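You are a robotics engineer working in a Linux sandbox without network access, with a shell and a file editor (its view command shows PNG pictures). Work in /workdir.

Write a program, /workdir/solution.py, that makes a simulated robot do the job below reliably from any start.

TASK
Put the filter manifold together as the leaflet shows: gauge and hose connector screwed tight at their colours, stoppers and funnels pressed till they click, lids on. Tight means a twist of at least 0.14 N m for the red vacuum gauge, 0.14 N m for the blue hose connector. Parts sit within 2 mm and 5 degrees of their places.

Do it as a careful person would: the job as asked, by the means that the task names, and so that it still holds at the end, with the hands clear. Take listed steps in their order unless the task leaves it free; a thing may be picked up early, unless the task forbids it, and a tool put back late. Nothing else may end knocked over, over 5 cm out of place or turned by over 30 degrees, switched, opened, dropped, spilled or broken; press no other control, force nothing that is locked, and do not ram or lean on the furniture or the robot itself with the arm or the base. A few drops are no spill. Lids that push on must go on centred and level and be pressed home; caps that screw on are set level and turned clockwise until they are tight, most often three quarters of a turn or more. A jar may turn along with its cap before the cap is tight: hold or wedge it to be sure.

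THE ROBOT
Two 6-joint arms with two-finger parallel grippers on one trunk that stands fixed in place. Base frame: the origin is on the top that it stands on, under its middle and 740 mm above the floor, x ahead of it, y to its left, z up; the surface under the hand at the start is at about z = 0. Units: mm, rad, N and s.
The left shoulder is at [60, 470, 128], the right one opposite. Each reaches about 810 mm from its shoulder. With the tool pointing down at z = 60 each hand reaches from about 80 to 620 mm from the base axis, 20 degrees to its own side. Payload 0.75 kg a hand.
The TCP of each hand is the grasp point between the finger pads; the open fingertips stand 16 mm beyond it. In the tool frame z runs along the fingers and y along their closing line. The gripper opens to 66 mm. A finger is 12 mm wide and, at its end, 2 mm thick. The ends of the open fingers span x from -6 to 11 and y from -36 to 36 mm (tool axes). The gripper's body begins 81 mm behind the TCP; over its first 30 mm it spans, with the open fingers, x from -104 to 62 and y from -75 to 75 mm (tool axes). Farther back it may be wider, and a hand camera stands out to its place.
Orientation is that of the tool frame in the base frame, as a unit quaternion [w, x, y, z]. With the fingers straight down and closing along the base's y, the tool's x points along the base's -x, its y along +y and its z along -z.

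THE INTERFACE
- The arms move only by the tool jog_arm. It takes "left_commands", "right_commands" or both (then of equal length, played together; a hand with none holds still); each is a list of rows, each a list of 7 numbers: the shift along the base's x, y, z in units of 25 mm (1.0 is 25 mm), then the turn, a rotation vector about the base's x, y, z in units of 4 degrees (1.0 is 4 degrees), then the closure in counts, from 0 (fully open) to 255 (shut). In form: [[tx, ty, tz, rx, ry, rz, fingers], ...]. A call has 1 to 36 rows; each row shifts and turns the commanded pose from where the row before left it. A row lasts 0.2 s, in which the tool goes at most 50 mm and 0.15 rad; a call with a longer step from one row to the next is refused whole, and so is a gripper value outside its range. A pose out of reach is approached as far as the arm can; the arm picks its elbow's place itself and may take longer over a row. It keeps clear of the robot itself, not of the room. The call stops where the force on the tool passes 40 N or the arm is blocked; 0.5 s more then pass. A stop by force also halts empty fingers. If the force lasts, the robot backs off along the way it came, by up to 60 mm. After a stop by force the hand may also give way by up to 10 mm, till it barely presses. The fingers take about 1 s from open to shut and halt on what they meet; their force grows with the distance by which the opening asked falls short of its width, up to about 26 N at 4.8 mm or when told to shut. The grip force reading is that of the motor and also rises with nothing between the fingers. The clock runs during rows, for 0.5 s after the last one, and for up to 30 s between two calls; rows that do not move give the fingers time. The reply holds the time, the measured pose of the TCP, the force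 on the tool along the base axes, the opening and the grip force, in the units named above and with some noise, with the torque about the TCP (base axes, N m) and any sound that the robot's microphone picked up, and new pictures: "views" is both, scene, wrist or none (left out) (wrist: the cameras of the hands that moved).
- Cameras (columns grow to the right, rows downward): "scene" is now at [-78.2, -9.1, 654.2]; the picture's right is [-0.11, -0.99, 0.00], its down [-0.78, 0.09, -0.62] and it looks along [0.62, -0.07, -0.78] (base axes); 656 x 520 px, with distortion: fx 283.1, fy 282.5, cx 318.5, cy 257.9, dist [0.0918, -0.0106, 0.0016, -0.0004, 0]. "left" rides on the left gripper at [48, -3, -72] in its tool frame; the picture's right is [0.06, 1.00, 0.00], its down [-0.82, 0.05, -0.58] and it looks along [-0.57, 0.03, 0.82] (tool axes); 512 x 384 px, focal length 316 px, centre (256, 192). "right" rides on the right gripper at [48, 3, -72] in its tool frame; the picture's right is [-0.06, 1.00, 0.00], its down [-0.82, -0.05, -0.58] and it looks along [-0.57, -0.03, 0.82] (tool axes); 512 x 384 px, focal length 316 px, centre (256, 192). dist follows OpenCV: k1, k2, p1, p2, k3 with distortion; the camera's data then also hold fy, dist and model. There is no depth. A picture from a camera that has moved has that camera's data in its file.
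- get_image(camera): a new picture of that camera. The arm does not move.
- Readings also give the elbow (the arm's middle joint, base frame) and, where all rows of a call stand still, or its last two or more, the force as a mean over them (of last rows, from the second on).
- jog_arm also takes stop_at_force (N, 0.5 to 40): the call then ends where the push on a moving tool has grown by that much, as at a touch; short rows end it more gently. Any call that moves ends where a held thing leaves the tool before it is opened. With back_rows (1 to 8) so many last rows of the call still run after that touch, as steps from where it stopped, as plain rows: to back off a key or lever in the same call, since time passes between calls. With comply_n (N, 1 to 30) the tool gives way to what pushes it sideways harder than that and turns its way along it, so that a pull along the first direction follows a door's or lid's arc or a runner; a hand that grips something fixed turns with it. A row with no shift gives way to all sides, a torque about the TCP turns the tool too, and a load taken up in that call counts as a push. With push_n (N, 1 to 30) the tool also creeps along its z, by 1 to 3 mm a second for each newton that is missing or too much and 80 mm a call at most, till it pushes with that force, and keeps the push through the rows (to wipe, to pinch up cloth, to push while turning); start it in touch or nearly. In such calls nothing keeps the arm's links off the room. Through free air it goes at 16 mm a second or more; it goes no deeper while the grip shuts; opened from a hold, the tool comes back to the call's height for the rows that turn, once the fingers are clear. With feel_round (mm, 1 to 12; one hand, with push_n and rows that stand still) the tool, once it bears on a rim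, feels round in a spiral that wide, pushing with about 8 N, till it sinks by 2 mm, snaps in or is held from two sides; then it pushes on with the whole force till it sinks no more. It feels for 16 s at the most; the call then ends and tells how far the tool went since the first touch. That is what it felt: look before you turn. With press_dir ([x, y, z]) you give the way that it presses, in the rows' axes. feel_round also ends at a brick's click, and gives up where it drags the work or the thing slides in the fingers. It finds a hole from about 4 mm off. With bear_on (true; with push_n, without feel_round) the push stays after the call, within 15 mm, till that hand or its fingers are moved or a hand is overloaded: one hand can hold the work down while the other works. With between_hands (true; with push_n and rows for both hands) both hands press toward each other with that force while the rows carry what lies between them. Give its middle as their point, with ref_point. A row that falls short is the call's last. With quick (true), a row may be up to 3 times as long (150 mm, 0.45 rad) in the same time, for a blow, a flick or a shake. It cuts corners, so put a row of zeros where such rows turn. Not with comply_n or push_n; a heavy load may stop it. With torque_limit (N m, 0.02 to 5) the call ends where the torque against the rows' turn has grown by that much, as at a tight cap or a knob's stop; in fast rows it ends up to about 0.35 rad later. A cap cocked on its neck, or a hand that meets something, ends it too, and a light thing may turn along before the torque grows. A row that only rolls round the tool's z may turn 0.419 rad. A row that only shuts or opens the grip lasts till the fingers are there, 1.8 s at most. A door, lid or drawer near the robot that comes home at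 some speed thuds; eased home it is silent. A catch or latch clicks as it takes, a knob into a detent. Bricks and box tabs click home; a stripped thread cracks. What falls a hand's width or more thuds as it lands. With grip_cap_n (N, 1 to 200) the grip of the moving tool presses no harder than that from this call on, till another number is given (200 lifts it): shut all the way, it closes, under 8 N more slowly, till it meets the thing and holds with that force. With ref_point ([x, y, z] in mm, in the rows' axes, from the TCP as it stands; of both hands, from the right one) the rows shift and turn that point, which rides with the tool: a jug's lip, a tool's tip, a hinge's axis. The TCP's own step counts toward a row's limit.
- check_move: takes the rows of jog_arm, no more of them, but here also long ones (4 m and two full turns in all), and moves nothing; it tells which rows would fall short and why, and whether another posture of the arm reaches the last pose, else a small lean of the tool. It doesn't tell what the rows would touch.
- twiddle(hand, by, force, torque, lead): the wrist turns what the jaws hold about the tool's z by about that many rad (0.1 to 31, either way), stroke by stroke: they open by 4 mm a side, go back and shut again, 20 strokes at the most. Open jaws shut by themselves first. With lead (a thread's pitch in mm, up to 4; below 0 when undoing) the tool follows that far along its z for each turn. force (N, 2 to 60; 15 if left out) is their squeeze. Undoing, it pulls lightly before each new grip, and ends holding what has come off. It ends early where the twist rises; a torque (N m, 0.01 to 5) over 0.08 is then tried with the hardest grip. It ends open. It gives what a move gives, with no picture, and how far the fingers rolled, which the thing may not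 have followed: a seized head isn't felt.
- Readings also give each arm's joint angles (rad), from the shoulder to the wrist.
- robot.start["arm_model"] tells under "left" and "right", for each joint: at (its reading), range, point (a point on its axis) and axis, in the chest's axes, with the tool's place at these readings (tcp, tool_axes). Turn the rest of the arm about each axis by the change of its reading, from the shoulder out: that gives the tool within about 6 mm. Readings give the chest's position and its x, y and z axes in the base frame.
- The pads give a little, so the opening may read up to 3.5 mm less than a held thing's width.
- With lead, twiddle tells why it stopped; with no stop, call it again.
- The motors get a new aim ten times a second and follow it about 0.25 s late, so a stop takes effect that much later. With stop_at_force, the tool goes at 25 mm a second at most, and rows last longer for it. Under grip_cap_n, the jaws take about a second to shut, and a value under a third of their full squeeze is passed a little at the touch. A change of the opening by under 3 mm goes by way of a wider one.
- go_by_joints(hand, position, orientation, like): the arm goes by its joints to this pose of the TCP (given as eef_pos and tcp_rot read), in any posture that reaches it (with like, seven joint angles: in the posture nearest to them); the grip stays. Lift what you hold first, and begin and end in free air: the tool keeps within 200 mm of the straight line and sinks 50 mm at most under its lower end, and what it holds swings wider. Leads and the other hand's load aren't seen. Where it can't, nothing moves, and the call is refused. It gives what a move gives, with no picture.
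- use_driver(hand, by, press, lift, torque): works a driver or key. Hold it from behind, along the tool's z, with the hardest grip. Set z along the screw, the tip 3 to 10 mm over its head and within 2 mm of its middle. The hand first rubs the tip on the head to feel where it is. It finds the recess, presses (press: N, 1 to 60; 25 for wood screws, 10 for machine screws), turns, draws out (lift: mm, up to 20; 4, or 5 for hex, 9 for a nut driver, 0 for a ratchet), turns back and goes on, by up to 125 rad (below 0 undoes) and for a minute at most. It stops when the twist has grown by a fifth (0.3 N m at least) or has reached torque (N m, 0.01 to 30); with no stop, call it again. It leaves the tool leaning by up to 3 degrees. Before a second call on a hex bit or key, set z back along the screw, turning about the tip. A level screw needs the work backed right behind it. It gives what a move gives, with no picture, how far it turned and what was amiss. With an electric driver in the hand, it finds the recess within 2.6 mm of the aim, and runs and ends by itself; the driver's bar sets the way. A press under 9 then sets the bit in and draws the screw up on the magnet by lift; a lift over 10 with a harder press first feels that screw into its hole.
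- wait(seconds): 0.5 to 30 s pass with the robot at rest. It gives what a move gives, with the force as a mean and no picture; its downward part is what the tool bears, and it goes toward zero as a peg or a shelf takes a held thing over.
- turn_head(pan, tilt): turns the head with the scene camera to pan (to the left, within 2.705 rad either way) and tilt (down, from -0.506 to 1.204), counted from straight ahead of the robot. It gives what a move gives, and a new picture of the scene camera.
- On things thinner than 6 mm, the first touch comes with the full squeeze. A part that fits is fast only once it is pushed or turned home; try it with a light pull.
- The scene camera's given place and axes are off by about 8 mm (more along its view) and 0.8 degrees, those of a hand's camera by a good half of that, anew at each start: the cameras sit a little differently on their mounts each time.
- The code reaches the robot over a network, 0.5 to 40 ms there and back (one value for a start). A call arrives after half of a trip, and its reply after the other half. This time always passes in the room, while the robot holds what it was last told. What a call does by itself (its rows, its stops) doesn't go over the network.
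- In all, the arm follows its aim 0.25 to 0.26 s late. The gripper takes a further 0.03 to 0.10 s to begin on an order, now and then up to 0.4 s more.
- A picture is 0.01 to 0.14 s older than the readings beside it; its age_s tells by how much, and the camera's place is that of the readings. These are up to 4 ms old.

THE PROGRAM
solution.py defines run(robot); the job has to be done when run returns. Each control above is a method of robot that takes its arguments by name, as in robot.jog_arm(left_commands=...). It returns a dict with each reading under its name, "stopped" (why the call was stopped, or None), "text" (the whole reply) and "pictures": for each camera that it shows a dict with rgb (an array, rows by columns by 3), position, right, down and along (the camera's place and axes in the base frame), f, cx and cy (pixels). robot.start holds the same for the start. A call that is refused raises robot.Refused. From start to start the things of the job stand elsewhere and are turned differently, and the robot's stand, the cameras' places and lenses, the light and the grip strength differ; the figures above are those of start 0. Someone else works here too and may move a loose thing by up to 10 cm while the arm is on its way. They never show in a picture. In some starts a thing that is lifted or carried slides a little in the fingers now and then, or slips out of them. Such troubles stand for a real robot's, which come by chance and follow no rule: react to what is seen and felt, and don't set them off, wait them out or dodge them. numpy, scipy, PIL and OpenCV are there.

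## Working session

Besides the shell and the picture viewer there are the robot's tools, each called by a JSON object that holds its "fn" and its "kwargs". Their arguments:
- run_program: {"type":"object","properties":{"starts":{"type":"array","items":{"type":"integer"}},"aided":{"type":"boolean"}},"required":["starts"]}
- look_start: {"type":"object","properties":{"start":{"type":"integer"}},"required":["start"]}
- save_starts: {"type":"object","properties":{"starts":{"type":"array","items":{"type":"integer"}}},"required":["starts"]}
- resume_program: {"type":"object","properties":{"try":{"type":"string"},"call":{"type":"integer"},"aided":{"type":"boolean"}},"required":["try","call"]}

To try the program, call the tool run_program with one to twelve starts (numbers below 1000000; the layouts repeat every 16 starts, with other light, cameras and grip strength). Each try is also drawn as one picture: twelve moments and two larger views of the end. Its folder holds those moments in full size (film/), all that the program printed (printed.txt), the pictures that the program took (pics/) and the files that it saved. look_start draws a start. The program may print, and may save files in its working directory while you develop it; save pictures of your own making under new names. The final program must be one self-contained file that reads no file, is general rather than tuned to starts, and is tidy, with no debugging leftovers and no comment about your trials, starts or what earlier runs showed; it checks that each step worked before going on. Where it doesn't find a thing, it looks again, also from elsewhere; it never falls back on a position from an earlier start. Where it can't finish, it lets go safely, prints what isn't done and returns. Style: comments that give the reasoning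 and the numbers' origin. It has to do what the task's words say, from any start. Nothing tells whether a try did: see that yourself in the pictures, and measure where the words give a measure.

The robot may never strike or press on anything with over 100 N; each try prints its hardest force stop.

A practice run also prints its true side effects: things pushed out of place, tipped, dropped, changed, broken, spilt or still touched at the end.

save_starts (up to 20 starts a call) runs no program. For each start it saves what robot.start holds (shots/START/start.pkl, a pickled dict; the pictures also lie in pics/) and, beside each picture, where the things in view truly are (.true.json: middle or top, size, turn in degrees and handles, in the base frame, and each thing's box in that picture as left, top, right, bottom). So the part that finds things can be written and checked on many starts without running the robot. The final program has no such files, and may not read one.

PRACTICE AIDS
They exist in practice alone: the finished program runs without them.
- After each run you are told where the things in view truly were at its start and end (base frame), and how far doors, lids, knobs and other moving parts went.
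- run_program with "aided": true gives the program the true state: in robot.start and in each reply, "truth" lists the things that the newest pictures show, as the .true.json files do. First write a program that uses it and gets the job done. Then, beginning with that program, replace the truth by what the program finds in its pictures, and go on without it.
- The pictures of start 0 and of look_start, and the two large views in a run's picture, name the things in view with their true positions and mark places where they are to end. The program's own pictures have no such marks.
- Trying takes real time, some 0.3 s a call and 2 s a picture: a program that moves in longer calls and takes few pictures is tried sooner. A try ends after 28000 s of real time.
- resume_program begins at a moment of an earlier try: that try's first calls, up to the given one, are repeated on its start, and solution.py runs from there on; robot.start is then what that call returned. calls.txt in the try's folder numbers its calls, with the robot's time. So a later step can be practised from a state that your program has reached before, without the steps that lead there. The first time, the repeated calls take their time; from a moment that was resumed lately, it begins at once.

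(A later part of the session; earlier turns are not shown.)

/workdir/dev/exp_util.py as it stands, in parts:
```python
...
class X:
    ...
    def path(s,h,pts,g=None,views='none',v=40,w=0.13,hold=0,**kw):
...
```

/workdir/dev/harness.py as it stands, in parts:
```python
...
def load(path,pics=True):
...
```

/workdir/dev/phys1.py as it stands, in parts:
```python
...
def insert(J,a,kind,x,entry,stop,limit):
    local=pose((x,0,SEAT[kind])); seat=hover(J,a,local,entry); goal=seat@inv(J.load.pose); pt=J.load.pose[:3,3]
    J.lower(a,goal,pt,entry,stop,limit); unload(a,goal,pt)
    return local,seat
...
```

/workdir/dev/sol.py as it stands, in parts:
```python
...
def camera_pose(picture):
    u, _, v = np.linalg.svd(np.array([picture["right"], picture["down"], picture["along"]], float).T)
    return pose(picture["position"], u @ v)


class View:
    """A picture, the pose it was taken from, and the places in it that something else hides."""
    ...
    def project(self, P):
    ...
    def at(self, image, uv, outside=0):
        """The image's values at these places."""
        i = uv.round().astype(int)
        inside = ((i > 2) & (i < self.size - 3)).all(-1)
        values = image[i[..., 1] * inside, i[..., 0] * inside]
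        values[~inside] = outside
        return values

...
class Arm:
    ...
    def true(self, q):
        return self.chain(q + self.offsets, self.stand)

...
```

{"fn": "run_program", "kwargs": {"starts": [15,2,8,9], "aided": true}}

```text
start 15: the program ran to its end; ended at 291 s after 178 calls; force stops 0; side effects: none; picture: runs/010_start15/film.png
truly, at the start (base frame, mm): steel manifold middle [290.0, -24.0, 38.0], turned -88.0 degrees; filter base middle [414.0, 402.0, 31.0], turned -10.0 degrees; glass frit middle [317.0, 373.0, 17.0], turned -90.0 degrees; funnel lid middle [317.0, -257.0, 19.0], turned -90.0 degrees; filter base middle [105.0, 245.0, 25.0], turned -121.0 degrees; glass frit middle [317.0, 285.0, 17.0], turned -90.0 degrees; funnel lid middle [317.0, -345.0, 19.0], turned -90.0 degrees; filter base middle [165.0, 32.0, 25.0], turned 53.0 degrees; glass frit middle [317.0, 197.0, 17.0], turned -90.0 degrees; funnel lid middle [317.0, -433.0, 19.0], turned -90.0 degrees; blue stopper middle [232.0, 373.0, 19.0], turned -90.0 degrees; filter funnel middle [421.0, -132.0, 39.0], turned -101.0 degrees; blue stopper middle [246.0, 192.0, 19.0], turned 117.0 degrees; filter funnel middle [443.0, -346.0, 45.0], turned -46.0 degrees; blue stopper middle [113.0, 116.0, 13.0], turned -51.0 degrees; filter funnel middle [551.0, -445.0, 39.0], turned -38.0 degrees
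truly, at the end (base frame, mm): steel manifold middle [290.0, -24.0, 38.0], turned -88.0 degrees; filter base middle [290.0, -24.0, 85.0], turned -56.0 degrees; glass frit middle [317.0, 373.0, 17.0], turned -90.0 degrees; funnel lid middle [289.0, -24.0, 186.0], turned -73.0 degrees; filter base middle [105.0, 245.0, 25.0], turned -121.0 degrees; glass frit middle [290.0, -24.0, 111.0], turned -118.0 degrees; funnel lid middle [317.0, -345.0, 19.0], turned -90.0 degrees; filter base middle [165.0, 32.0, 25.0], turned 53.0 degrees; glass frit middle [317.0, 197.0, 17.0], turned -90.0 degrees; funnel lid middle [317.0, -433.0, 19.0], turned -90.0 degrees; blue stopper middle [232.0, 373.0, 19.0], turned -90.0 degrees; filter funnel middle [290.0, -24.0, 142.0], turned -73.0 degrees; blue stopper middle [290.0, -24.0, 74.0], turned 107.0 degrees; filter funnel middle [443.0, -346.0, 45.0], turned -46.0 degrees; blue stopper middle [113.0, 116.0, 13.0], turned -51.0 degrees; filter funnel middle [551.0, -445.0, 39.0], turned -38.0 degrees

start 2: the program ran to its end; ended at 299 s after 177 calls; force stops 0; side effects: none; picture: runs/010_start2/film.png
truly, at the start (base frame, mm): steel manifold middle [267.0, -24.0, 38.0], turned 175.0 degrees; filter base middle [419.0, 336.0, 31.0], turned 29.0 degrees; glass frit middle [319.0, 373.0, 17.0], turned -92.0 degrees; funnel lid middle [317.0, -257.0, 19.0], turned -90.0 degrees; filter base middle [526.0, 252.0, 25.0], turned -171.0 degrees; glass frit middle [316.0, 286.0, 17.0], turned -92.0 degrees; funnel lid middle [317.0, -345.0, 19.0], turned -90.0 degrees; filter base middle [373.0, 96.0, 25.0], turned -98.0 degrees; glass frit middle [314.0, 198.0, 17.0], turned -92.0 degrees; funnel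 lid middle [320.0, -462.0, 19.0], turned -90.0 degrees; blue stopper middle [186.0, 383.0, 16.0], turned 25.0 degrees; filter funnel middle [386.0, -148.0, 39.0], turned -96.0 degrees; blue stopper middle [117.0, 254.0, 13.0], turned 101.0 degrees; filter funnel middle [458.0, -342.0, 43.0], turned -7.0 degrees; blue stopper middle [227.0, 222.0, 19.0], turned -15.0 degrees; filter funnel middle [405.0, -433.0, 45.0], turned -90.0 degrees
truly, at the end (base frame, mm): steel manifold middle [267.0, -24.0, 38.0], turned 175.0 degrees; filter base middle [267.0, -24.0, 85.0], turned -21.0 degrees; glass frit middle [319.0, 373.0, 17.0], turned -92.0 degrees; funnel lid middle [267.0, -24.0, 186.0], turned -65.0 degrees; filter base middle [526.0, 252.0, 25.0], turned -171.0 degrees; glass frit middle [267.0, -24.0, 111.0], turned -109.0 degrees; funnel lid middle [317.0, -345.0, 19.0], turned -90.0 degrees; filter base middle [373.0, 96.0, 25.0], turned -98.0 degrees; glass frit middle [314.0, 198.0, 17.0], turned -92.0 degrees; funnel lid middle [320.0, -462.0, 19.0], turned -90.0 degrees; blue stopper middle [186.0, 383.0, 16.0], turned 25.0 degrees; filter funnel middle [267.0, -24.0, 142.0], turned -142.0 degrees; blue stopper middle [117.0, 254.0, 13.0], turned 101.0 degrees; filter funnel middle [458.0, -342.0, 43.0], turned -7.0 degrees; blue stopper middle [267.0, -24.0, 74.0], turned -94.0 degrees; filter funnel middle [405.0, -433.0, 45.0], turned -90.0 degrees

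start 8: the program crashed; ended at 316 s after 52 calls; force stops 0; side effects: fm manifold is still touched; picture: runs/010_start8/film.png
truly, at the start (base frame, mm): steel manifold middle [330.0, -30.0, 38.0], turned -90.0 degrees; filter base middle [429.0, 406.0, 31.0], turned -179.0 degrees; glass frit middle [367.0, 373.0, 17.0], turned -90.0 degrees; funnel lid middle [367.0, -257.0, 19.0], turned -90.0 degrees; filter base middle [441.0, -82.0, 25.0], turned 15.0 degrees; glass frit middle [367.0, 285.0, 17.0], turned -90.0 degrees; funnel lid middle [367.0, -345.0, 19.0], turned -90.0 degrees; filter base middle [443.0, 234.0, 31.0], turned -171.0 degrees; glass frit middle [367.0, 197.0, 17.0], turned -90.0 degrees; funnel lid middle [367.0, -433.0, 19.0], turned -90.0 degrees; blue stopper middle [232.0, 346.0, 15.0], turned -83.0 degrees; filter funnel middle [465.0, -189.0, 42.0], turned -41.0 degrees; blue stopper middle [250.0, 261.0, 19.0], turned 118.0 degrees; filter funnel middle [591.0, -342.0, 39.0], turned 152.0 degrees; blue stopper middle [194.0, 93.0, 13.0], turned -138.0 degrees; filter funnel middle [487.0, -483.0, 42.0], turned 82.0 degrees
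truly, at the end (base frame, mm): steel manifold middle [331.0, -30.0, 38.0], turned -90.0 degrees; filter base middle [429.0, 406.0, 31.0], turned -179.0 degrees; glass frit middle [367.0, 373.0, 17.0], turned -90.0 degrees; funnel lid middle [367.0, -257.0, 19.0], turned -90.0 degrees; filter base middle [441.0, -82.0, 25.0], turned 15.0 degrees; glass frit middle [367.0, 285.0, 17.0], turned -90.0 degrees; funnel lid middle [367.0, -345.0, 19.0], turned -90.0 degrees; filter base middle [443.0, 234.0, 31.0], turned -171.0 degrees; glass frit middle [367.0, 197.0, 17.0], turned -90.0 degrees; funnel lid middle [367.0, -433.0, 19.0], turned -90.0 degrees; blue stopper middle [232.0, 346.0, 15.0], turned -83.0 degrees; filter funnel middle [465.0, -189.0, 42.0], turned -41.0 degrees; blue stopper middle [250.0, 261.0, 19.0], turned 118.0 degrees; filter funnel middle [591.0, -342.0, 39.0], turned 152.0 degrees; blue stopper middle [194.0, 93.0, 13.0], turned -138.0 degrees; filter funnel middle [487.0, -483.0, 42.0], turned 82.0 degrees
Traceback (most recent call last):
  File "solution.py", line 1070, in run
    a.grip(KINDS[kind].width+10); q=a.aim.copy(); q[5]=-1.5; a.send([q],rest=2); a.grip(0); a.send([],rest=2,views='wrist')
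                                                             ~~~~~~^^^^^^^^^^^^
  File "solution.py", line 506, in send
    raise Jolt(self.reply["stopped"] or "out of reach")
<run_path>.Jolt: stopped in row 17 (right hand): the arm was blocked (hand on something outside); the commanded pose is now the measured one

start 9: the program crashed; ended at 292 s after 94 calls; force stops 0; side effects: fm gauge is still touched; picture: runs/010_start9/film.png
truly, at the start (base frame, mm): steel manifold middle [340.0, -172.0, 38.0], turned 3.0 degrees; filter base middle [460.0, 39.0, 25.0], turned 165.0 degrees; glass frit middle [367.0, 323.0, 17.0], turned -90.0 degrees; funnel lid middle [367.0, -307.0, 19.0], turned -90.0 degrees; filter base middle [482.0, 293.0, 31.0], turned 39.0 degrees; glass frit middle [367.0, 235.0, 17.0], turned -90.0 degrees; funnel lid middle [367.0, -395.0, 19.0], turned -90.0 degrees; filter base middle [374.0, -39.0, 25.0], turned 45.0 degrees; glass frit middle [367.0, 147.0, 17.0], turned -90.0 degrees; funnel lid middle [367.0, -483.0, 19.0], turned -90.0 degrees; blue stopper middle [176.0, 332.0, 13.0], turned 35.0 degrees; filter funnel middle [455.0, -307.0, 45.0], turned -90.0 degrees; blue stopper middle [259.0, 175.0, 19.0], turned 6.0 degrees; filter funnel middle [560.0, -454.0, 39.0], turned -145.0 degrees; blue stopper middle [149.0, 70.0, 13.0], turned 67.0 degrees; filter funnel middle [466.0, -523.0, 45.0], turned -104.0 degrees
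truly, at the end (base frame, mm): steel manifold middle [342.0, -161.0, 38.0], turned -1.0 degrees; filter base middle [460.0, 39.0, 25.0], turned 165.0 degrees; glass frit middle [367.0, 323.0, 17.0], turned -90.0 degrees; funnel lid middle [367.0, -307.0, 19.0], turned -90.0 degrees; filter base middle [482.0, 293.0, 31.0], turned 39.0 degrees; glass frit middle [367.0, 235.0, 17.0], turned -90.0 degrees; filter base middle [374.0, -39.0, 25.0], turned 45.0 degrees; glass frit middle [367.0, 147.0, 17.0], turned -90.0 degrees; funnel lid middle [367.0, -483.0, 19.0], turned -90.0 degrees; blue stopper middle [176.0, 332.0, 13.0], turned 35.0 degrees; filter funnel middle [455.0, -307.0, 45.0], turned -90.0 degrees; blue stopper middle [259.0, 175.0, 19.0], turned 6.0 degrees; filter funnel middle [560.0, -454.0, 39.0], turned -145.0 degrees; blue stopper middle [149.0, 70.0, 13.0], turned 67.0 degrees; filter funnel middle [466.0, -523.0, 45.0], turned -104.0 degrees; red vacuum gauge middle [205.0, -160.0, 73.0], turned 132.0 degrees
Traceback (most recent call last):
  File "solution.py", line 1072, in run
    q=a.aim.copy(); q[5]+=.03 if k<25 else .06; a.send([q],rest=2,**({'views':'wrist'} if k%11==10 else {})); note('ramp q6 %.3f lag %.3f'%(a.q[5],a.aim[5]-a.q[5]),'%.2f'%a.reply['right_torque'][2],a.width,sounds(a))
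                                                ~~~~~~^^^^^^^^^^^^^^^^^^^^^^^^^^^^^^^^^^^^^^^^^^^^^^^^^^^^^^
  File "solution.py", line 506, in send
    raise Jolt(self.reply["stopped"] or "out of reach")
<run_path>.Jolt: stopped in row 3 (right hand): the held thing left the tool; the commanded pose is now the measured one
```

```bash
cd /workdir; for s in 8 9; do grep -v -E "travel|manifold q|cost|part |load q" runs/010_start$s/notes.txt | cut -c1-230 | sed 's/np.float64//g' | tail -n +4; done
```

```text
18 closed in [-0.7 -0.2  0.3 -0.2 -0.1 -0.3]
20 gripped 24.4
23   lower [-1.1 -0.7 28.4 -0.1 -0.4 -0.3] [0.2 1.4 3.4] []
24   lower [-0.4 -0.1 21.4 -0.3  0.3  0. ] [0.1 1.4 2.9] []
25   lower [ 0.4  0.2 16.4  0.1 -0.   0. ] [1.  1.2 3.5] []
26   lower [-0.5 -0.2 13.  -0.   0.1  0.1] [0.9 0.4 2.3] []
27   lower [-0.8  0.7  9.7 -0.2  0.3  0.2] [1.  1.4 2.5] []
28   lower [ 0.7  0.9  9.2  0.2 -0.1 -0.2] [0.7 0.5 3.5] []
29   lower [-0.1 -0.3  6.9  0.2 -0.1 -0.2] [1.1 2.2 2.8] []
30   lower [-0.1 -0.6  4.8 -0.4 -0.2  0.9] [1.  1.1 2.7] []
31   lower [-0.4 -0.4  3.7 -0.3 -0.1  0.6] [-4.4 -2.7  8.8] []
32   unload [-0.3 -0.4  3.8 -0.4 -0.2  0.4] [-6.9 -5.   4.8] []
34 released []
35 rel [138.3   0.1  57.4] [-0.   0.2 57.3] [] []
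36 rel [138.3   0.2  57.2] [-0.2  0.4 57.3] [] []
37 rel [138.4  -0.3  54.6] [-0.3  0.6 57.3] [] []
41 closed in [-0.9  0.1  0.1  0.1  0.2  0.2]
42 slack [-1.   0.4  0.1  0.2  0.3  0.2]
43 twiddle [  0.3   1.3   2.5  -0.    0.2 106.2] 1.801 66.0 ['fingers rolled: 4.992', 'strokes: 3'] 123.3
44 manifold None None
44 rel [137.4  -1.2  56.8] [ 0.4  0.6 57.3] [] []
45 twiddle [ -2.   -4.5  10.4   0.8  -0.3 153.1] 2.615 65.3 ['fingers rolled: 2.827', 'strokes: 3'] 190.1
46 manifold None None
46 rel [137.2  -0.6  56.1] [ 0.4  0.3 57.3] [] []
47 twiddle [ 0.1  1.3  9.7  0.5 -0.4 80.2] 1.337 66.2 ['fingers rolled: 4.992', 'strokes: 3'] 243.0
48 rel [138.2  -0.3  54.2] [ 0.1  0.4 57.3] [] []
49 twiddle [ -7.8   1.3  21.5  -1.9   0.6 174.7] 3.0 37.1 ['fingers rolled: 1.606', 'strokes: 2', 'stopped: the grip shut on nothing'] 310.0
50 rel [138.5   0.1  54. ] [-0.2 -0.3 57.3] [] []
18 closed in [-0.5 -0.4 -0.4  0.1  0.3  0.2]
20 gripped 40.8
23   lower [-0.8 -0.8 26.4 -0.3  0.1  0.3] [-0.3  0.6  2.9] []
24   lower [ 0.3 -0.9 20.4 -0.1 -0.2  0.2] [ 0.8 -0.3  3.1] []
25   lower [ 0.2 -0.1 13.9 -0.4 -0.1 -0.1] [ 0.5 -1.5  1.4] []
26   lower [-0.6 -0.  11.7  0.   0.1 -0. ] [-0.3  2.1  1.4] []
27   lower [0.3 0.5 9.8 0.4 0.1 0.1] [-0.4  0.   2. ] []
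28   lower [ 0.3 -0.7  7.4  0.1 -0.2 -0.1] [-0.5  2.5  1.9] []
29   lower [-0.1 -0.5  4.7 -0.1  0.3  0.3] [ 1.1 -0.3 -2.2] []
30   lower [ 0.3 -0.4  3.9  0.  -0.2  0.1] [-3.4 -3.3 14. ] []
31   unload [ 0.3 -0.4  4.   0.  -0.3  0.1] [-6.6 -8.7  2.5] []
33 released []
34 rel [-138.1    0.2   57.6] [-0.2 -0.4 57.3] [] []
35 rel [-137.9    0.2   57.4] [-0.3 -0.4 57.3] [] []
36 rel [-138.4   -0.7   57.1] [-0.3 -0.1 57.3] [] []
40 closed in [ 0.7 -0.8 -1.4  0.3 -0.2  0.3]
41 slack [ 0.6  0.2 -1.2  0.5 -0.2  0.3]
42 twiddle [ -3.5   3.4  -2.2   0.2   0.3 105.3] 1.81 66.0 ['fingers rolled: 4.992', 'strokes: 3'] 120.3
43 rel [-138.5   -0.1   54.2] [ 0.2  0.2 57.3] [] []
44 twiddle [-0.7  0.6 -0.5  0.1  0.3 29.4] 0.499 66.3 ['fingers rolled: 4.992', 'strokes: 4'] 163.2
45 rel [-138.2   -0.    54.8] [-0.5 -0.3 57.3] [] []
46 twiddle [  0.5   1.3   0.9  -0.1   0.7 135. ] 2.347 63.3 ['fingers rolled: 4.992', 'strokes: 3'] 184.3
47 rel [-138.1   -0.1   54. ] [-0.3  0.2 57.3] [] []
48 twiddle [-1.2  0.2  1.  -0.1  0.6 59.8] 1.031 65.9 ['fingers rolled: 4.992', 'strokes: 3'] 220.0
49 rel [-138.5   -0.1   53.9] [ 0.2  0.1 57.3] [] []
50 twiddle [-1.4  1.2  1.5 -0.   0.5 80.5] 1.391 62.9 ['fingers rolled: 0.122', 'strokes: 2', 'stopped: the twist at the wrist rose to the torque asked for'] 234.7
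51 rel [-138.6   -0.    54. ] [ 0.3 -0.  57.3] [] []
56 ramp q6 -1.489 lag 0.019 0.33 40.8 []
57 ramp q6 -1.463 lag 0.023 0.39 40.6 []
58 ramp q6 -1.443 lag 0.033 0.47 40.6 []
59 ramp q6 -1.415 lag 0.035 0.52 39.9 []
60 ramp q6 -1.384 lag 0.034 0.56 39.9 []
61 ramp q6 -1.358 lag 0.038 0.66 40.5 []
62 ramp q6 -1.337 lag 0.047 0.75 40.7 []
63 ramp q6 -1.302 lag 0.042 0.67 40.7 []
64 ramp q6 -1.271 lag 0.041 0.67 40.7 []
65 ramp q6 -1.241 lag 0.041 0.67 40.5 []
66 ramp q6 -1.196 lag 0.026 0.44 40.4 []
67 ramp q6 -1.169 lag 0.029 0.45 40.0 []
68 ramp q6 -1.143 lag 0.033 0.47 39.9 []
69 ramp q6 -1.112 lag 0.032 0.47 40.2 []
70 ramp q6 -1.084 lag 0.034 0.52 40.2 []
71 ramp q6 -1.058 lag 0.038 0.61 40.2 []
72 ramp q6 -1.026 lag 0.036 0.68 40.0 []
73 ramp q6 -0.986 lag 0.026 0.48 39.7 []
74 ramp q6 -0.979 lag 0.049 0.77 39.7 []
75 ramp q6 -0.932 lag 0.032 0.64 39.1 []
76 ramp q6 -0.883 lag 0.013 0.34 38.2 []
77 ramp q6 -0.860 lag 0.020 0.46 37.9 []
78 ramp q6 -0.838 lag 0.028 0.52 37.9 []
79 ramp q6 -0.799 lag 0.019 0.38 37.6 []
80 ramp q6 -0.785 lag 0.035 0.63 37.4 []
81 ramp q6 -0.724 lag 0.034 0.57 37.0 []
82 ramp q6 -0.641 lag 0.011 0.34 35.0 []
83 ramp q6 -0.585 lag 0.015 0.35 34.6 []
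84 ramp q6 -0.532 lag 0.022 0.43 33.8 []
85 ramp q6 -0.473 lag 0.023 0.42 32.8 []
86 ramp q6 -0.398 lag 0.008 0.21 31.0 []
87 ramp q6 -0.340 lag 0.010 0.35 29.6 []
88 ramp q6 -0.281 lag 0.011 0.27 27.7 []
89 ramp q6 -0.218 lag 0.008 0.23 25.9 []
90 ramp q6 -0.154 lag 0.004 0.17 23.8 []
91 ramp q6 -0.099 lag 0.009 0.24 22.4 []
92 ramp q6 -0.028 lag -0.002 0.07 18.5 []
93 ramp q6 0.040 lag -0.010 0.08 14.7 []
```

```bash
cd /workdir; grep -v -E "travel|manifold|cost|part |load q|pick|anchor|calib|released" runs/010_start15/notes.txt | cut -c1-170 | sed 's/np.float64//g; s/  */ /g'; grep -E "rel |closed" runs/010_start2/notes.txt | cut -c1-200 | sed 's/np.float64//g; s/  */ /g'
```

```text
25 closed in [ 0.2 -0.9 0.3 -0.2 -0. -0.1]
27 gripped 33.3
30 lower [-0.5 0.1 33.7 0.4 -0.1 0.3] [ 5.8 -12.9 1.6] []
31 lower [ 0.5 2.7 26.3 0.1 0.3 0.3] [ 6.7 -12.1 0.8] []
32 lower [ 0.4 -0.5 22.2 -0.6 -0.2 -0.1] [ 5.8 -12.3 1.7] []
33 lower [-1. 0.1 18.1 -0.6 -0.3 -1. ] [ 6. -12.4 0.7] []
34 lower [ 0.1 -0.4 18.1 -0.8 -0.2 -0.6] [ 5.8 -10.2 1.5] []
35 lower [-0.9 -0.2 16.1 -0.9 -0.2 -0.5] [ 6.2 -11.4 1.1] []
36 lower [ 0.7 -0.1 15.7 -0.8 -0.5 -0.9] [ 4.4 -11.2 1.5] []
37 lower [-0.2 0.8 11.1 -0.9 -0.3 -0.9] [ 5.8 -11.5 0.9] []
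38 lower [ 0.1 -0.2 10.6 -1.2 -0.4 -1. ] [ 5. -10.8 1. ] []
39 lower [-1. 0.1 7.3 0. 0.1 -0.1] [-4.2 12. -3. ] []
40 lower [-0.2 -0.2 5.9 0.3 -0.1 0.1] [-6.2 9.9 2.1] []
41 lower [-0.2 -0.6 5.6 0.1 0.3 0.3] [-4.6 9.7 2.4] []
42 lower [-0.7 0.3 2.7 0.6 0.1 0.5] [-2.5 6.2 0. ] []
43 lower [-0.3 -0.1 1.2 0.6 0.1 0.6] [-6.9 12.6 1.1] []
44 lower [-0.4 0.1 0.6 0.5 0.7 1.1] [-8.3 15.8 2.3] ['snap']
47 rel [-0.4 -0.4 61.8] [-0. 0. 57.3] [('stopper', (61.5), 0)] ['snap']
53 closed in [ 0. 1.4 -0.9 0.1 -0.1 -0.1]
55 gripped 50.6
58 lower [-1.3 -0.8 47.1 -0. 0.4 0.1] [ 6.1 -13. 2.9] []
59 lower [ 0.5 0.6 39.1 0. -0. -0. ] [ 6.9 -13.8 2.9] []
60 lower [-1.3 -0.6 36.5 -0.1 0.2 -0.2] [ 3.5 -7.5 -0.4] []
61 lower [ 0.3 0.1 32.2 -0.3 0.1 0.1] [ 5.9 -14.2 2.1] []
62 lower [ 1.3 1.1 31.6 0.1 -0.4 -0.1] [ 5.1 -11.3 2.6] []
63 lower [ 1. 0.5 28.8 -0.3 0. -0.1] [ 5.5 -11.2 1.4] []
64 lower [ 0.7 0.1 29. -0.5 -0.1 -0.2] [ 5.7 -11.3 2.2] []
65 lower [ 0.8 -0.6 27.4 -0.5 -0.2 -0.4] [ 5.3 -8.1 0. ] []
66 lower [-0.9 0.7 23.9 -0.1 -0.4 0.1] [ 7.2 -13.8 1.8] []
67 lower [-0.4 -0.5 23.6 -0.6 -0. -0.4] [ 5.3 -12.2 1.8] []
68 lower [-0.1 -0. 23.3 -0.5 -0.4 -0. ] [ 5.7 -8. 1.5] []
69 lower [-0.4 -0.3 19.9 -0.7 -0.1 -0.6] [ 5.8 -12.1 1.4] []
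70 lower [-0.2 0.2 17.9 -0.6 -0.2 -0.2] [ 4.6 -9.2 1.2] []
71 lower [ 0.1 -0. 16.5 -0.7 -0.5 -0.5] [ 5.1 -9.1 1.3] []
72 lower [-0.4 -0.2 12. -0.8 -0.3 -0.5] [ 4.6 -12. 2.3] []
73 lower [ 0. -0.1 12. -0.9 -0.2 -0.2] [ 3.9 -9. 1.4] []
74 lower [-0. 0.1 9.4 -0.9 -0.4 -0.6] [ 4.9 -10. 1.9] []
75 lower [ 0.1 0.4 6.5 -0.9 -0.7 -0.8] [ 5.2 -11. 1.6] []
76 lower [-0.4 -0.4 4.5 -1.1 -0.4 -0.7] [ 4.2 -9.1 2.1] []
77 lower [ 0.1 -0.2 2.5 -1.2 -0.6 -0.4] [ 4.3 -9.9 2.4] []
78 lower [-0.2 -0. 1.1 -0. -0.1 -0.5] [-5.7 13. -3.1] []
81 rel [-0.3 -0.6 61.5] [-0.1 0.3 57.3] [('base', (59.75), 0), ('stopper', (61.5), 0)] ['snap']
87 closed in [ 1.6 -1.4 0.9 -0.5 -0.3 0. ]
89 gripped 42.0
92 lower [-0.8 0.2 23. 0.3 0.1 0.1] [ 1.3 -2.4 4.1] []
93 lower [ 0.5 0.2 16.4 0.2 0. 0. ] [ 1. -2.4 3.8] []
94 lower [-0.6 -0. 11.8 0.2 0.1 0.4] [ 1.6 -3.3 4.4] []
95 lower [-0.5 0.3 5. 0.2 0.2 0.4] [ 3.1 -6. 2.9] []
96 lower [ 0. 0.4 3.2 0.2 0.2 -0.2] [ 0.7 -5.2 3.8] []
97 lower [ 0.4 -0.7 2.6 -0.1 0.1 0.2] [ 3. -4.5 8. ] []
98 unload [ 0.4 -0.9 2.8 -0.2 -0.3 0.1] [-1.2 3.2 2.8] []
101 rel [ -0.9 -2. 109.6] [ 0.7 3.6 57.2] [('base', (59.75), 0), ('frit', (106.5), 0), ('stopper', (61.5), 0)] ['snap']
108 closed in [ 0.1 -0.1 -0.3 -0. 0.2 -0.2]
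110 gripped 55.4
113 lower [ 0.6 -1.4 27.6 -0.2 -0.2 -0. ] [ 5.8 11.1 2.8] []
114 lower [ 0.2 0. 20.7 0.2 -0.1 -0.1] [ 5.8 11.8 2.7] []
115 lower [ 0.1 -0.5 16.3 0.1 -0.1 -0.1] [ 4.9 11.4 2.1] []
116 lower [-1.4 0.5 14.3 0.4 0.3 0.3] [ 1.2 3.9 -1.5] []
117 lower [-0.5 0.1 14.1 0.3 -0.2 -0.1] [4.2 7.7 1.5] []
118 lower [-0.2 0.6 10.4 0.3 -0.2 -0.2] [4.9 9. 1.1] []
119 lower [-0.5 0.7 8.9 0.5 0.1 -0.2] [4.3 9.4 2.5] []
120 lower [ 0.2 -0.1 6.2 0.2 -0.3 -0.2] [6.3 8.9 3. ] []
121 lower [-0.5 0.1 3.8 0.5 0.1 -0.2] [5.2 9.3 2. ] []
122 lower [-0.5 0. 3.5 0.5 -0.1 -0.2] [4.7 8.3 2.8] []
123 lower [ 0.5 -0.2 1. 0.3 -0.6 -0.6] [5.6 8.9 5.5] []
124 lower [ 0.3 0.2 1.1 0.6 -0.4 -0.3] [3.8 7.8 5.6] []
125 lower [-0. 0.4 0.2 0.8 -0.4 -0.3] [3.8 7.9 6.9] ['snap']
128 rel [ 0.1 -0.4 103.6] [ 0.1 0.2 57.3] [('base', (59.75), 0), ('frit', (106.5), 0), ('funnel', (103.0), 0), ('stopper', (61.
134 closed in [ 0.6 0.1 -0.2 0.1 -0.2 0.3]
136 gripped 14.1
139 lower [ 0.1 -1. 28.7 0.6 0.2 0.2] [ 5.5 11.1 4. ] []
140 lower [ 0.1 0.4 21.9 0.7 -0.1 0.3] [ 6.1 11.1 3.7] []
141 lower [-0.5 -0.3 17.8 0.2 -0.6 0.4] [ 5.9 10. 4. ] []
142 lower [ 0.3 -0.8 13.3 0.3 -0.1 0.4] [ 4.6 11.3 3.4] []
143 lower [ 0.7 -0.3 12. 0.5 -0.1 0.4] [5. 9.1 3.8] []
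144 lower [-0.3 0.4 11.5 0.5 -0.1 -0.1] [5.5 8.6 3.3] []
145 lower [ 0.1 -0.4 6.2 0.1 -0.5 0.4] [ 2.7 4.2 -1.8] []
146 lower [ 0.2 -0.1 6.4 0.4 -0. 0.4] [2.9 7.9 2.3] []
147 lower [-0.5 0.2 3.2 0.3 -0.1 0.4] [5.5 9.1 3.3] []
148 lower [-0.8 0.6 2.2 0.4 -0.1 -0. ] [5. 9.7 6.4] []
149 lower [-0.2 0.2 2. 0.9 -0.3 0.4] [3.3 8.8 5.5] []
150 lower [-0.7 -0.1 1.9 0.9 -0.4 0.4] [3.6 8.8 8.1] []
151 lower [-1.9 -0.8 2.2 0.6 -0.7 0.5] [0.2 2.5 5. ] []
152 lower [-1.6 -0.3 2. 0.8 -0.3 0.9] [0.9 3.3 7.8] []
153 lower [-1. -0.7 2. 1. -0.1 0.9] [-2.4 -3.3 5.5] []
154 lower [-1.6 -0.4 2.1 0.7 -0.5 0.5] [ 0.3 -1.3 9.7] []
155 lower [-1.1 0.2 2. 0.7 -0.5 0.5] [-2.3 -3.9 11.3] []
156 unload [-0.8 0.6 2.2 0.5 -0.4 0.5] [-2.8 -4.5 4.4] []
159 rel [ 0.5 -0.6 174.8] [ 0. -0.3 57.3] [('base', (59.75), 0), ('lid', (173.5), 0), ('frit', (106.5), 0), ('funnel', (103.0),
161 lower [-1.5 -0. 16.8 0.2 0. 0.2] [ 6.5 12.8 3.8] []
162 lower [ 0. -0.4 12.8 0.2 -0.1 0. ] [4.4 9.3 2.8] []
163 lower [0.1 0.1 4.3 0.1 0. 0.3] [ 6. 11.6 2.7] []
164 lower [-0.9 0.5 4. 0.1 0. 0.4] [4.2 5.5 0.4] []
165 lower [-0.8 0.2 1.9 -0. -0.1 -0.3] [ 1.4 4.1 -0.6] []
166 lower [-0.8 0.4 1.4 0.5 0.2 0. ] [ 4.7 10.4 5.2] []
167 lower [-0.9 0.1 1.3 0.3 -0.5 0.4] [ 6.2 10.1 9. ] []
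168 lower [-1.6 0.2 1.3 0.4 -0.3 0.3] [1.8 3.9 4.7] []
169 lower [-0.7 0.4 1.1 0.6 -0.3 0.3] [ 4.2 8.5 11.8] []
170 lower [-1.1 -0.4 1.1 0.6 -0.2 0.3] [ 3.5 7. 12.4] []
171 lower [-1.5 -1.9 1.5 0.3 0.2 0.2] [-2.2 -2.8 7.2] []
172 lower [-1. -1.5 1.1 -0. 0.2 0.2] [-4.2 -6.2 8.9] []
173 lower [-0.3 -1.1 1.1 -0.1 0.2 0.2] [-4.3 -7. 11.6] []
174 lower [-0.4 -1.1 1.1 -0.1 0.3 0.3] [-3.5 -5.8 15.5] []
175 lower [ 0. -0.6 1. -0.1 0.1 0.2] [-0.1 0.7 24.8] []
176 unload [ 1. 0.8 1.4 -0.2 0. 0.3] [-4.1 -8.4 -2.1] []
178 rel [ 0. -0.1 173.6] [ 0.9 -0.7 57.3] [('base', (59.75), 0), ('lid', (173.5), 0), ('frit', (106.5), 0), ('funnel', (103.0),
178 trail [[ 2.1 7.8 4. 1.2 2.4 2.3]
 [ -2.8 -11.4 -13.8 -3.5 -5.5 -3.7]] [[ 2.8 10.4 -4.5 4.6 4.3 2.6]
 [ -3.9 -12.3 -16.1 -1.6 0.9 -5.1]]
25 closed in [-0.4 0.2 -0.4 0. 0.1 0.1]
49 rel [-0.4 -0.4 62.1] [ 0.8 0.4 57.3] [('stopper', (61.5), 0)] ['snap']
55 closed in [ 0.9 -0.2 -0.3 0.1 0.1 -0.3]
79 rel [-0. -0.1 61.3] [ 0.2 -0.1 57.3] [('base', (59.75), 0), ('stopper', (61.5), 0)] ['snap']
85 closed in [ 1.9 -0.2 1.2 -0.2 -0.5 0.3]
101 rel [ -0. 0.3 106.3] [ 0.2 -0.6 57.3] [('base', (59.75), 0), ('frit', (106.5), 0), ('stopper', (61.5), 0)] ['snap']
108 closed in [ 0.3 1.1 2.5 0.3 -0.5 0.3]
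130 rel [ 0.2 0. 104.6] [ 0. 0. 57.3] [('base', (59.75), 0), ('frit', (106.5), 0), ('funnel', (103.0), 0), ('stopper', (61.5), 0)] ['snap']
136 closed in [ 0.4 -0. -0.3 -0.3 0.1 -0.1]
156 rel [ -1.2 -0.5 173.2] [ 0.8 1.5 57.3] [('base', (59.75), 0), ('lid', (173.5), 0), ('frit', (106.5), 0), ('funnel', (103.0), 0), ('stopper', (61
177 rel [ -0.2 -0.3 173.2] [ 0.7 0.7 57.3] [('base', (59.75), 0), ('lid', (173.5), 0), ('frit', (106.5), 0), ('funnel', (103.0), 0), ('stopper', (61
```

{"fn": "save_starts", "kwargs": {"starts": [16,17,18,19,20,21,22,23,24,25,26,27,28,29,30,31]}}

```text
shots/16: start.pkl, pics/000_scene.true.json, pics/000_right.true.json, pics/000_left.true.json
shots/17: start.pkl, pics/000_scene.true.json, pics/000_right.true.json, pics/000_left.true.json
shots/18: start.pkl, pics/000_scene.true.json, pics/000_right.true.json, pics/000_left.true.json
shots/19: start.pkl, pics/000_scene.true.json, pics/000_right.true.json, pics/000_left.true.json
shots/20: start.pkl, pics/000_scene.true.json, pics/000_right.true.json, pics/000_left.true.json
shots/21: start.pkl, pics/000_scene.true.json, pics/000_right.true.json, pics/000_left.true.json
shots/22: start.pkl, pics/000_scene.true.json, pics/000_right.true.json, pics/000_left.true.json
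shots/23: start.pkl, pics/000_scene.true.json, pics/000_right.true.json, pics/000_left.true.json
shots/24: start.pkl, pics/000_scene.true.json, pics/000_right.true.json, pics/000_left.true.json
shots/25: start.pkl, pics/000_scene.true.json, pics/000_right.true.json, pics/000_left.true.json
shots/26: start.pkl, pics/000_scene.true.json, pics/000_right.true.json, pics/000_left.true.json
shots/27: start.pkl, pics/000_scene.true.json, pics/000_right.true.json, pics/000_left.true.json
shots/28: start.pkl, pics/000_scene.true.json, pics/000_right.true.json, pics/000_left.true.json
shots/29: start.pkl, pics/000_scene.true.json, pics/000_right.true.json, pics/000_left.true.json
shots/30: start.pkl, pics/000_scene.true.json, pics/000_right.true.json, pics/000_left.true.json
shots/31: start.pkl, pics/000_scene.true.json, pics/000_right.true.json, pics/000_left.true.json
```

```bash
cd /workdir; cat > dev/colstat.py <<'E'
import pickle,json,numpy as np,cv2,sys
sys.path.insert(0,'/workdir/dev')
from sol import *
np.set_printoptions(precision=2,suppress=True,linewidth=200)
SP={'blue stopper':(12,25-12.5),'filter base':(10,21),'glass frit':(8,4.5),'filter funnel':(0,0),'funnel lid':(19,-4),'red vacuum gauge':(21,10),'blue hose connector':(12,-8)}
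out={}
ims=[]
for s in range(32):
    S=pickle.load(open(f'shots/{s}/start.pkl','rb'))
    for cam in('scene','left','right'):
        p=S['pictures'][cam]; v=View(p,camera_pose(p)); T=json.load(open(f'shots/{s}/pics/000_{cam}.true.json'))['things']
        im=p['rgb'].astype(float)
        if cam=='scene':
            g=np.stack(np.meshgrid(np.arange(100,250,5.),np.arange(-200,100,5.),[0.]),-1).reshape(-1,3); c=v.at(v.image,v.project(g)); out.setdefault('table',[]).append(np.median(c[c.sum(1)>0],0))
            out.setdefault('wall',[]).append(np.median(im[10:40,150:550].reshape(-1,3),0))
            if s>=16: ims.append(p['rgb'][90:400,20:640,::-1])
        for t in T:
            if t['name'] not in SP: continue
            x0,y0,x1,y1=t['box']; c=im[y0:y1,x0:x1].reshape(-1,3)
            if len(c)<50: continue
            r,g,b=c.T+5; n=t['name']
            key={'blue stopper':np.log(b/r),'blue hose connector':np.log(b/r),'filter funnel':np.log(r/b),'red vacuum gauge':np.log(r/g),'filter base':b,'glass frit':b,'funnel lid':g}[n]
            o=np.argsort(-key); k=len(o); out.setdefault(n+(' S' if cam=='scene' else ' W'),[]).append(np.median(c[o[k//20:k//4]],0))
for n in sorted(out):
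    c=np.array(out[n]); r,g,b=c.T+5
    print(f'{n:24s}',len(c),'rgb',np.median(c,0),'g',np.percentile(g,[3,97]),'ln r/b',np.percentile(np.log(r/b),[3,50,97]),'ln r/g',np.percentile(np.log(r/g),[3,50,97]))
cv2.imwrite('tmp/a.png',np.vstack([np.hstack(ims[i:i+3]) for i in range(0,15,3)]))
E
python dev/colstat.py
```

```text
Traceback (most recent call last):
  File "/workdir/dev/colstat.py", line 19, in <module>
    x0,y0,x1,y1=t['box']; c=im[y0:y1,x0:x1].reshape(-1,3)
                ~^^^^^^^
KeyError: 'box'
```

View /workdir/tmp/a.png

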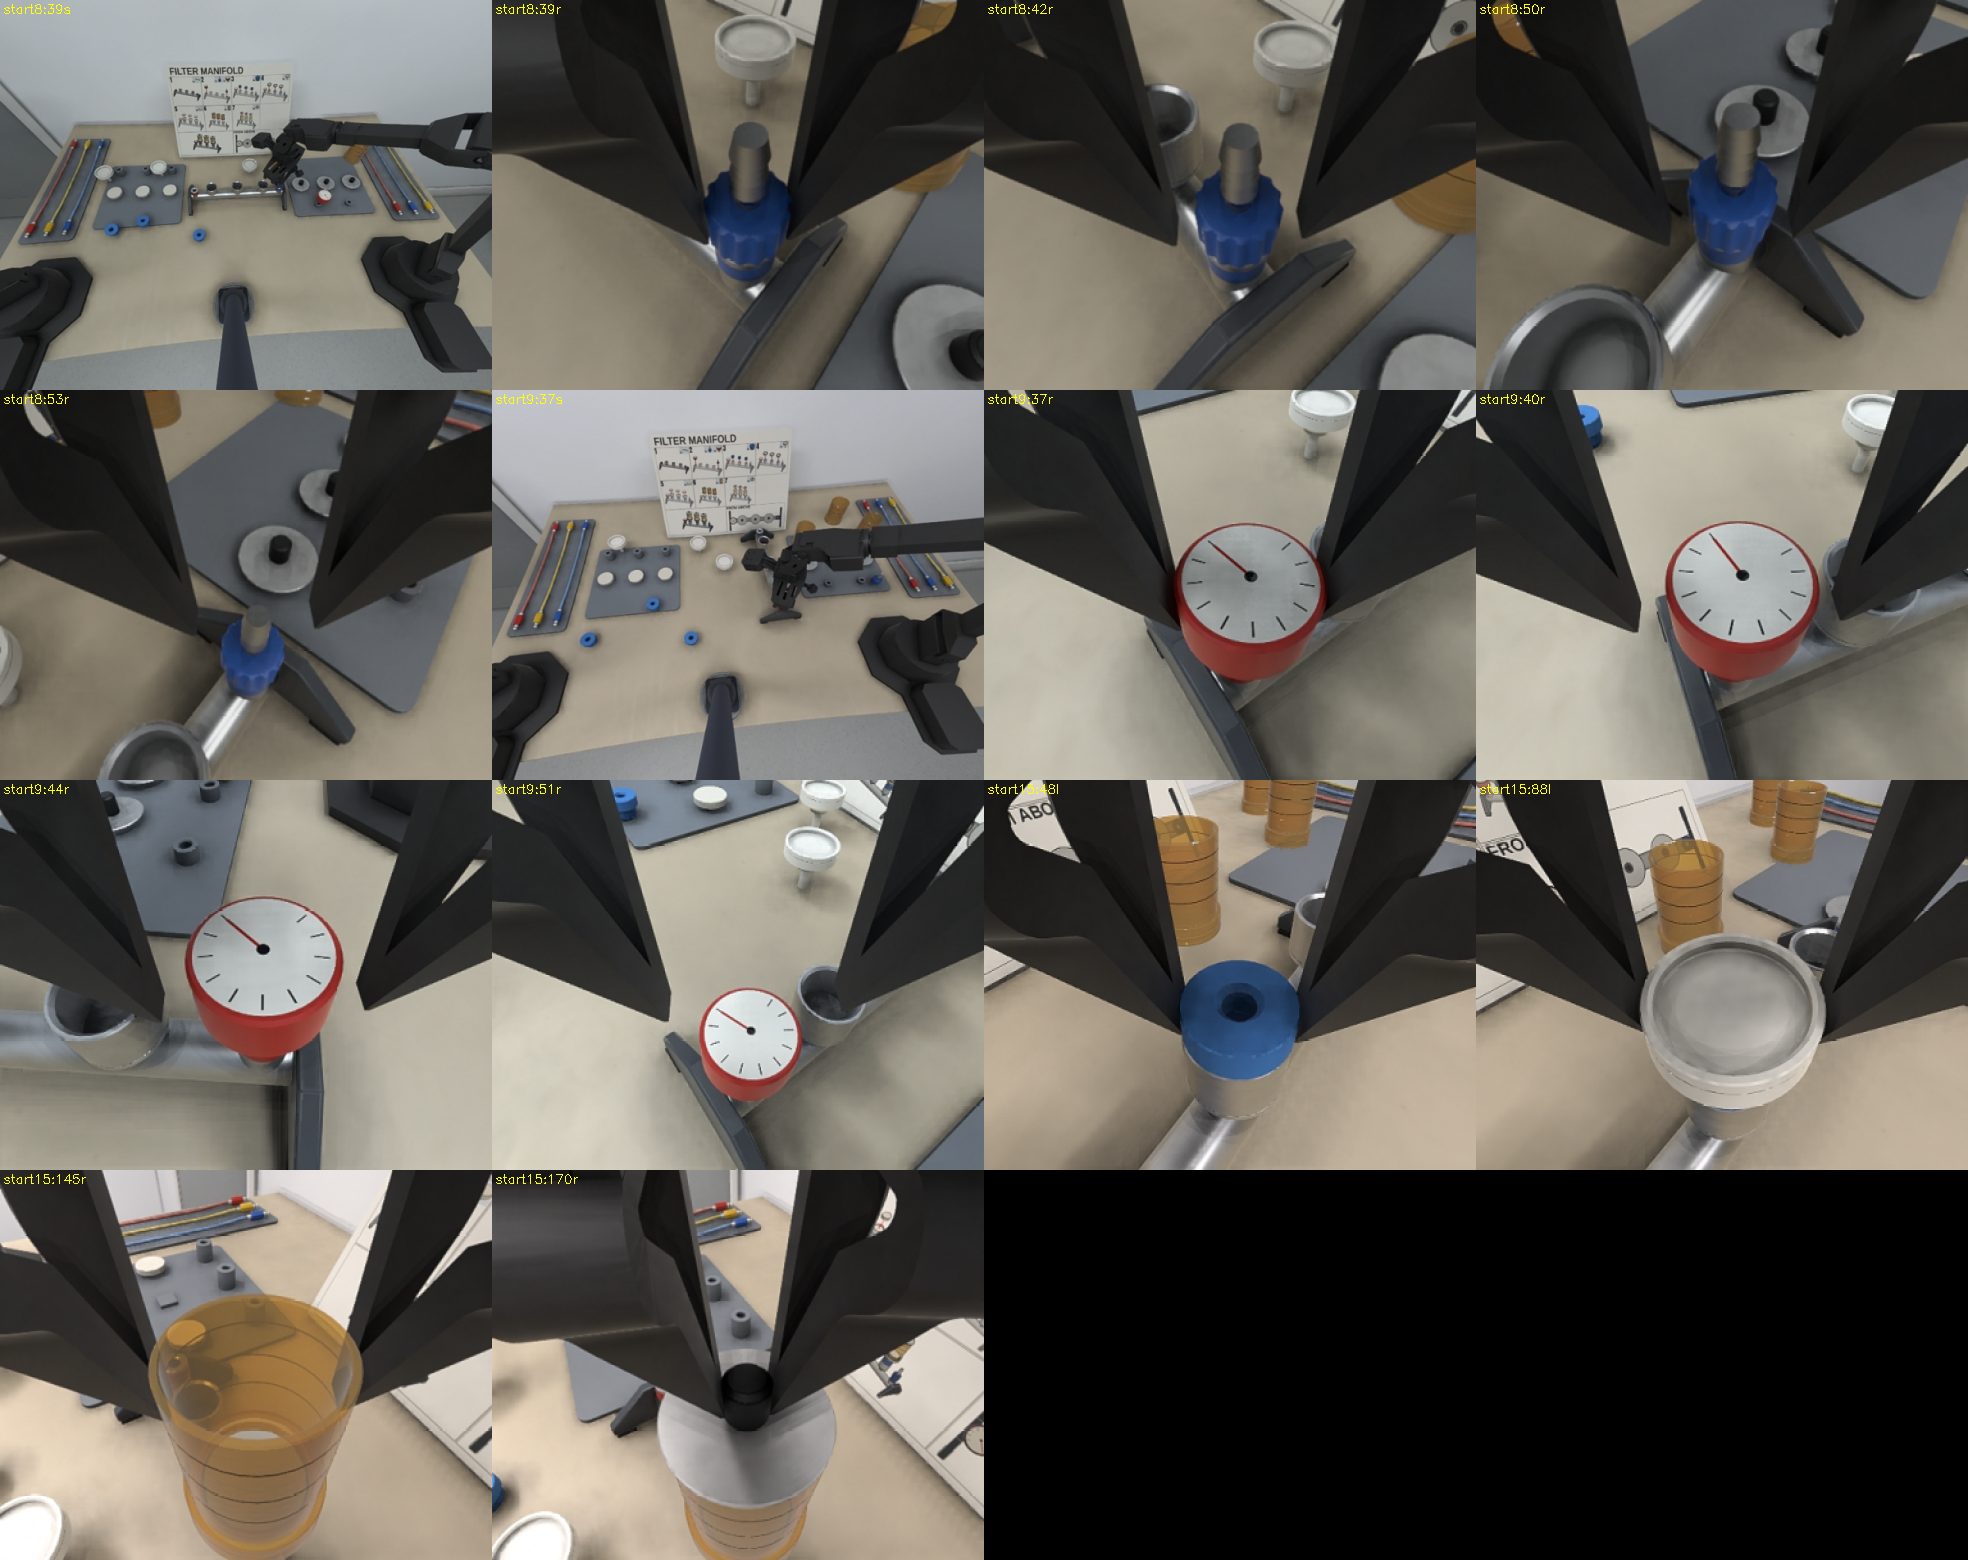

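```bash
cd /workdir; sed -i "s/if t\['name'\] not in SP: continue/if t['name'] not in SP or 'box' not in t: continue/" dev/colstat.py; python dev/colstat.py && ls -la tmp/a.png
```

```text
blue stopper S           96 rgb [ 58.5 103.5 158. ] g [ 79.55 137.45] ln r/b [-1.09 -0.94 -0.84] ln r/g [-0.6  -0.53 -0.46]
blue stopper W           11 rgb [ 61. 104. 169.] g [ 94.   130.45] ln r/b [-1.08 -0.97 -0.83] ln r/g [-0.59 -0.56 -0.46]
filter base S            95 rgb [187. 189. 182.] g [161.28 229.9 ] ln r/b [-0.05  0.04  0.13] ln r/g [-0.04  0.01  0.06]
filter base W            90 rgb [205.  206.5 202. ] g [155.01 250.33] ln r/b [-0.1   0.02  0.11] ln r/g [-0.07 -0.01  0.05]
filter funnel S          95 rgb [113.  87.  50.] g [ 78.37 110.18] ln r/b [0.57 0.78 0.9 ] ln r/g [0.19 0.26 0.32]
filter funnel W          70 rgb [118.   92.5  58. ] g [ 60.45 123.86] ln r/b [0.35 0.68 0.85] ln r/g [0.14 0.22 0.3 ]
funnel lid S             95 rgb [132. 137. 139.] g [123.82 169.  ] ln r/b [-0.11 -0.01  0.07] ln r/g [-0.07 -0.01  0.04]
funnel lid W             54 rgb [148. 150. 150.] g [113.93 190.41] ln r/b [-0.11 -0.01  0.07] ln r/g [-0.05 -0.01  0.03]
glass frit S             96 rgb [184.5 184.  176. ] g [165.7 224.6] ln r/b [-0.02  0.07  0.16] ln r/g [-0.03  0.01  0.06]
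glass frit W             95 rgb [202.5 203.  192. ] g [152.46 242.36] ln r/b [-0.06  0.05  0.19] ln r/g [-0.06  0.    0.08]
red vacuum gauge S       2 rgb [120.75  60.25  59.75] g [64.55 65.95] ln r/b [0.61 0.66 0.71] ln r/g [0.58 0.65 0.72]
table                    32 rgb [164.22 155.19 137.95] g [143.08 192.16] ln r/b [0.09 0.18 0.28] ln r/g [0.01 0.06 0.11]
wall                     32 rgb [182.5 188.5 191. ] g [170.58 231.07] ln r/b [-0.11 -0.01  0.08] ln r/g [-0.06 -0.01  0.05]
-rw-r--r-- 1 agent agent 4159112 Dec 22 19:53 tmp/a.png
```

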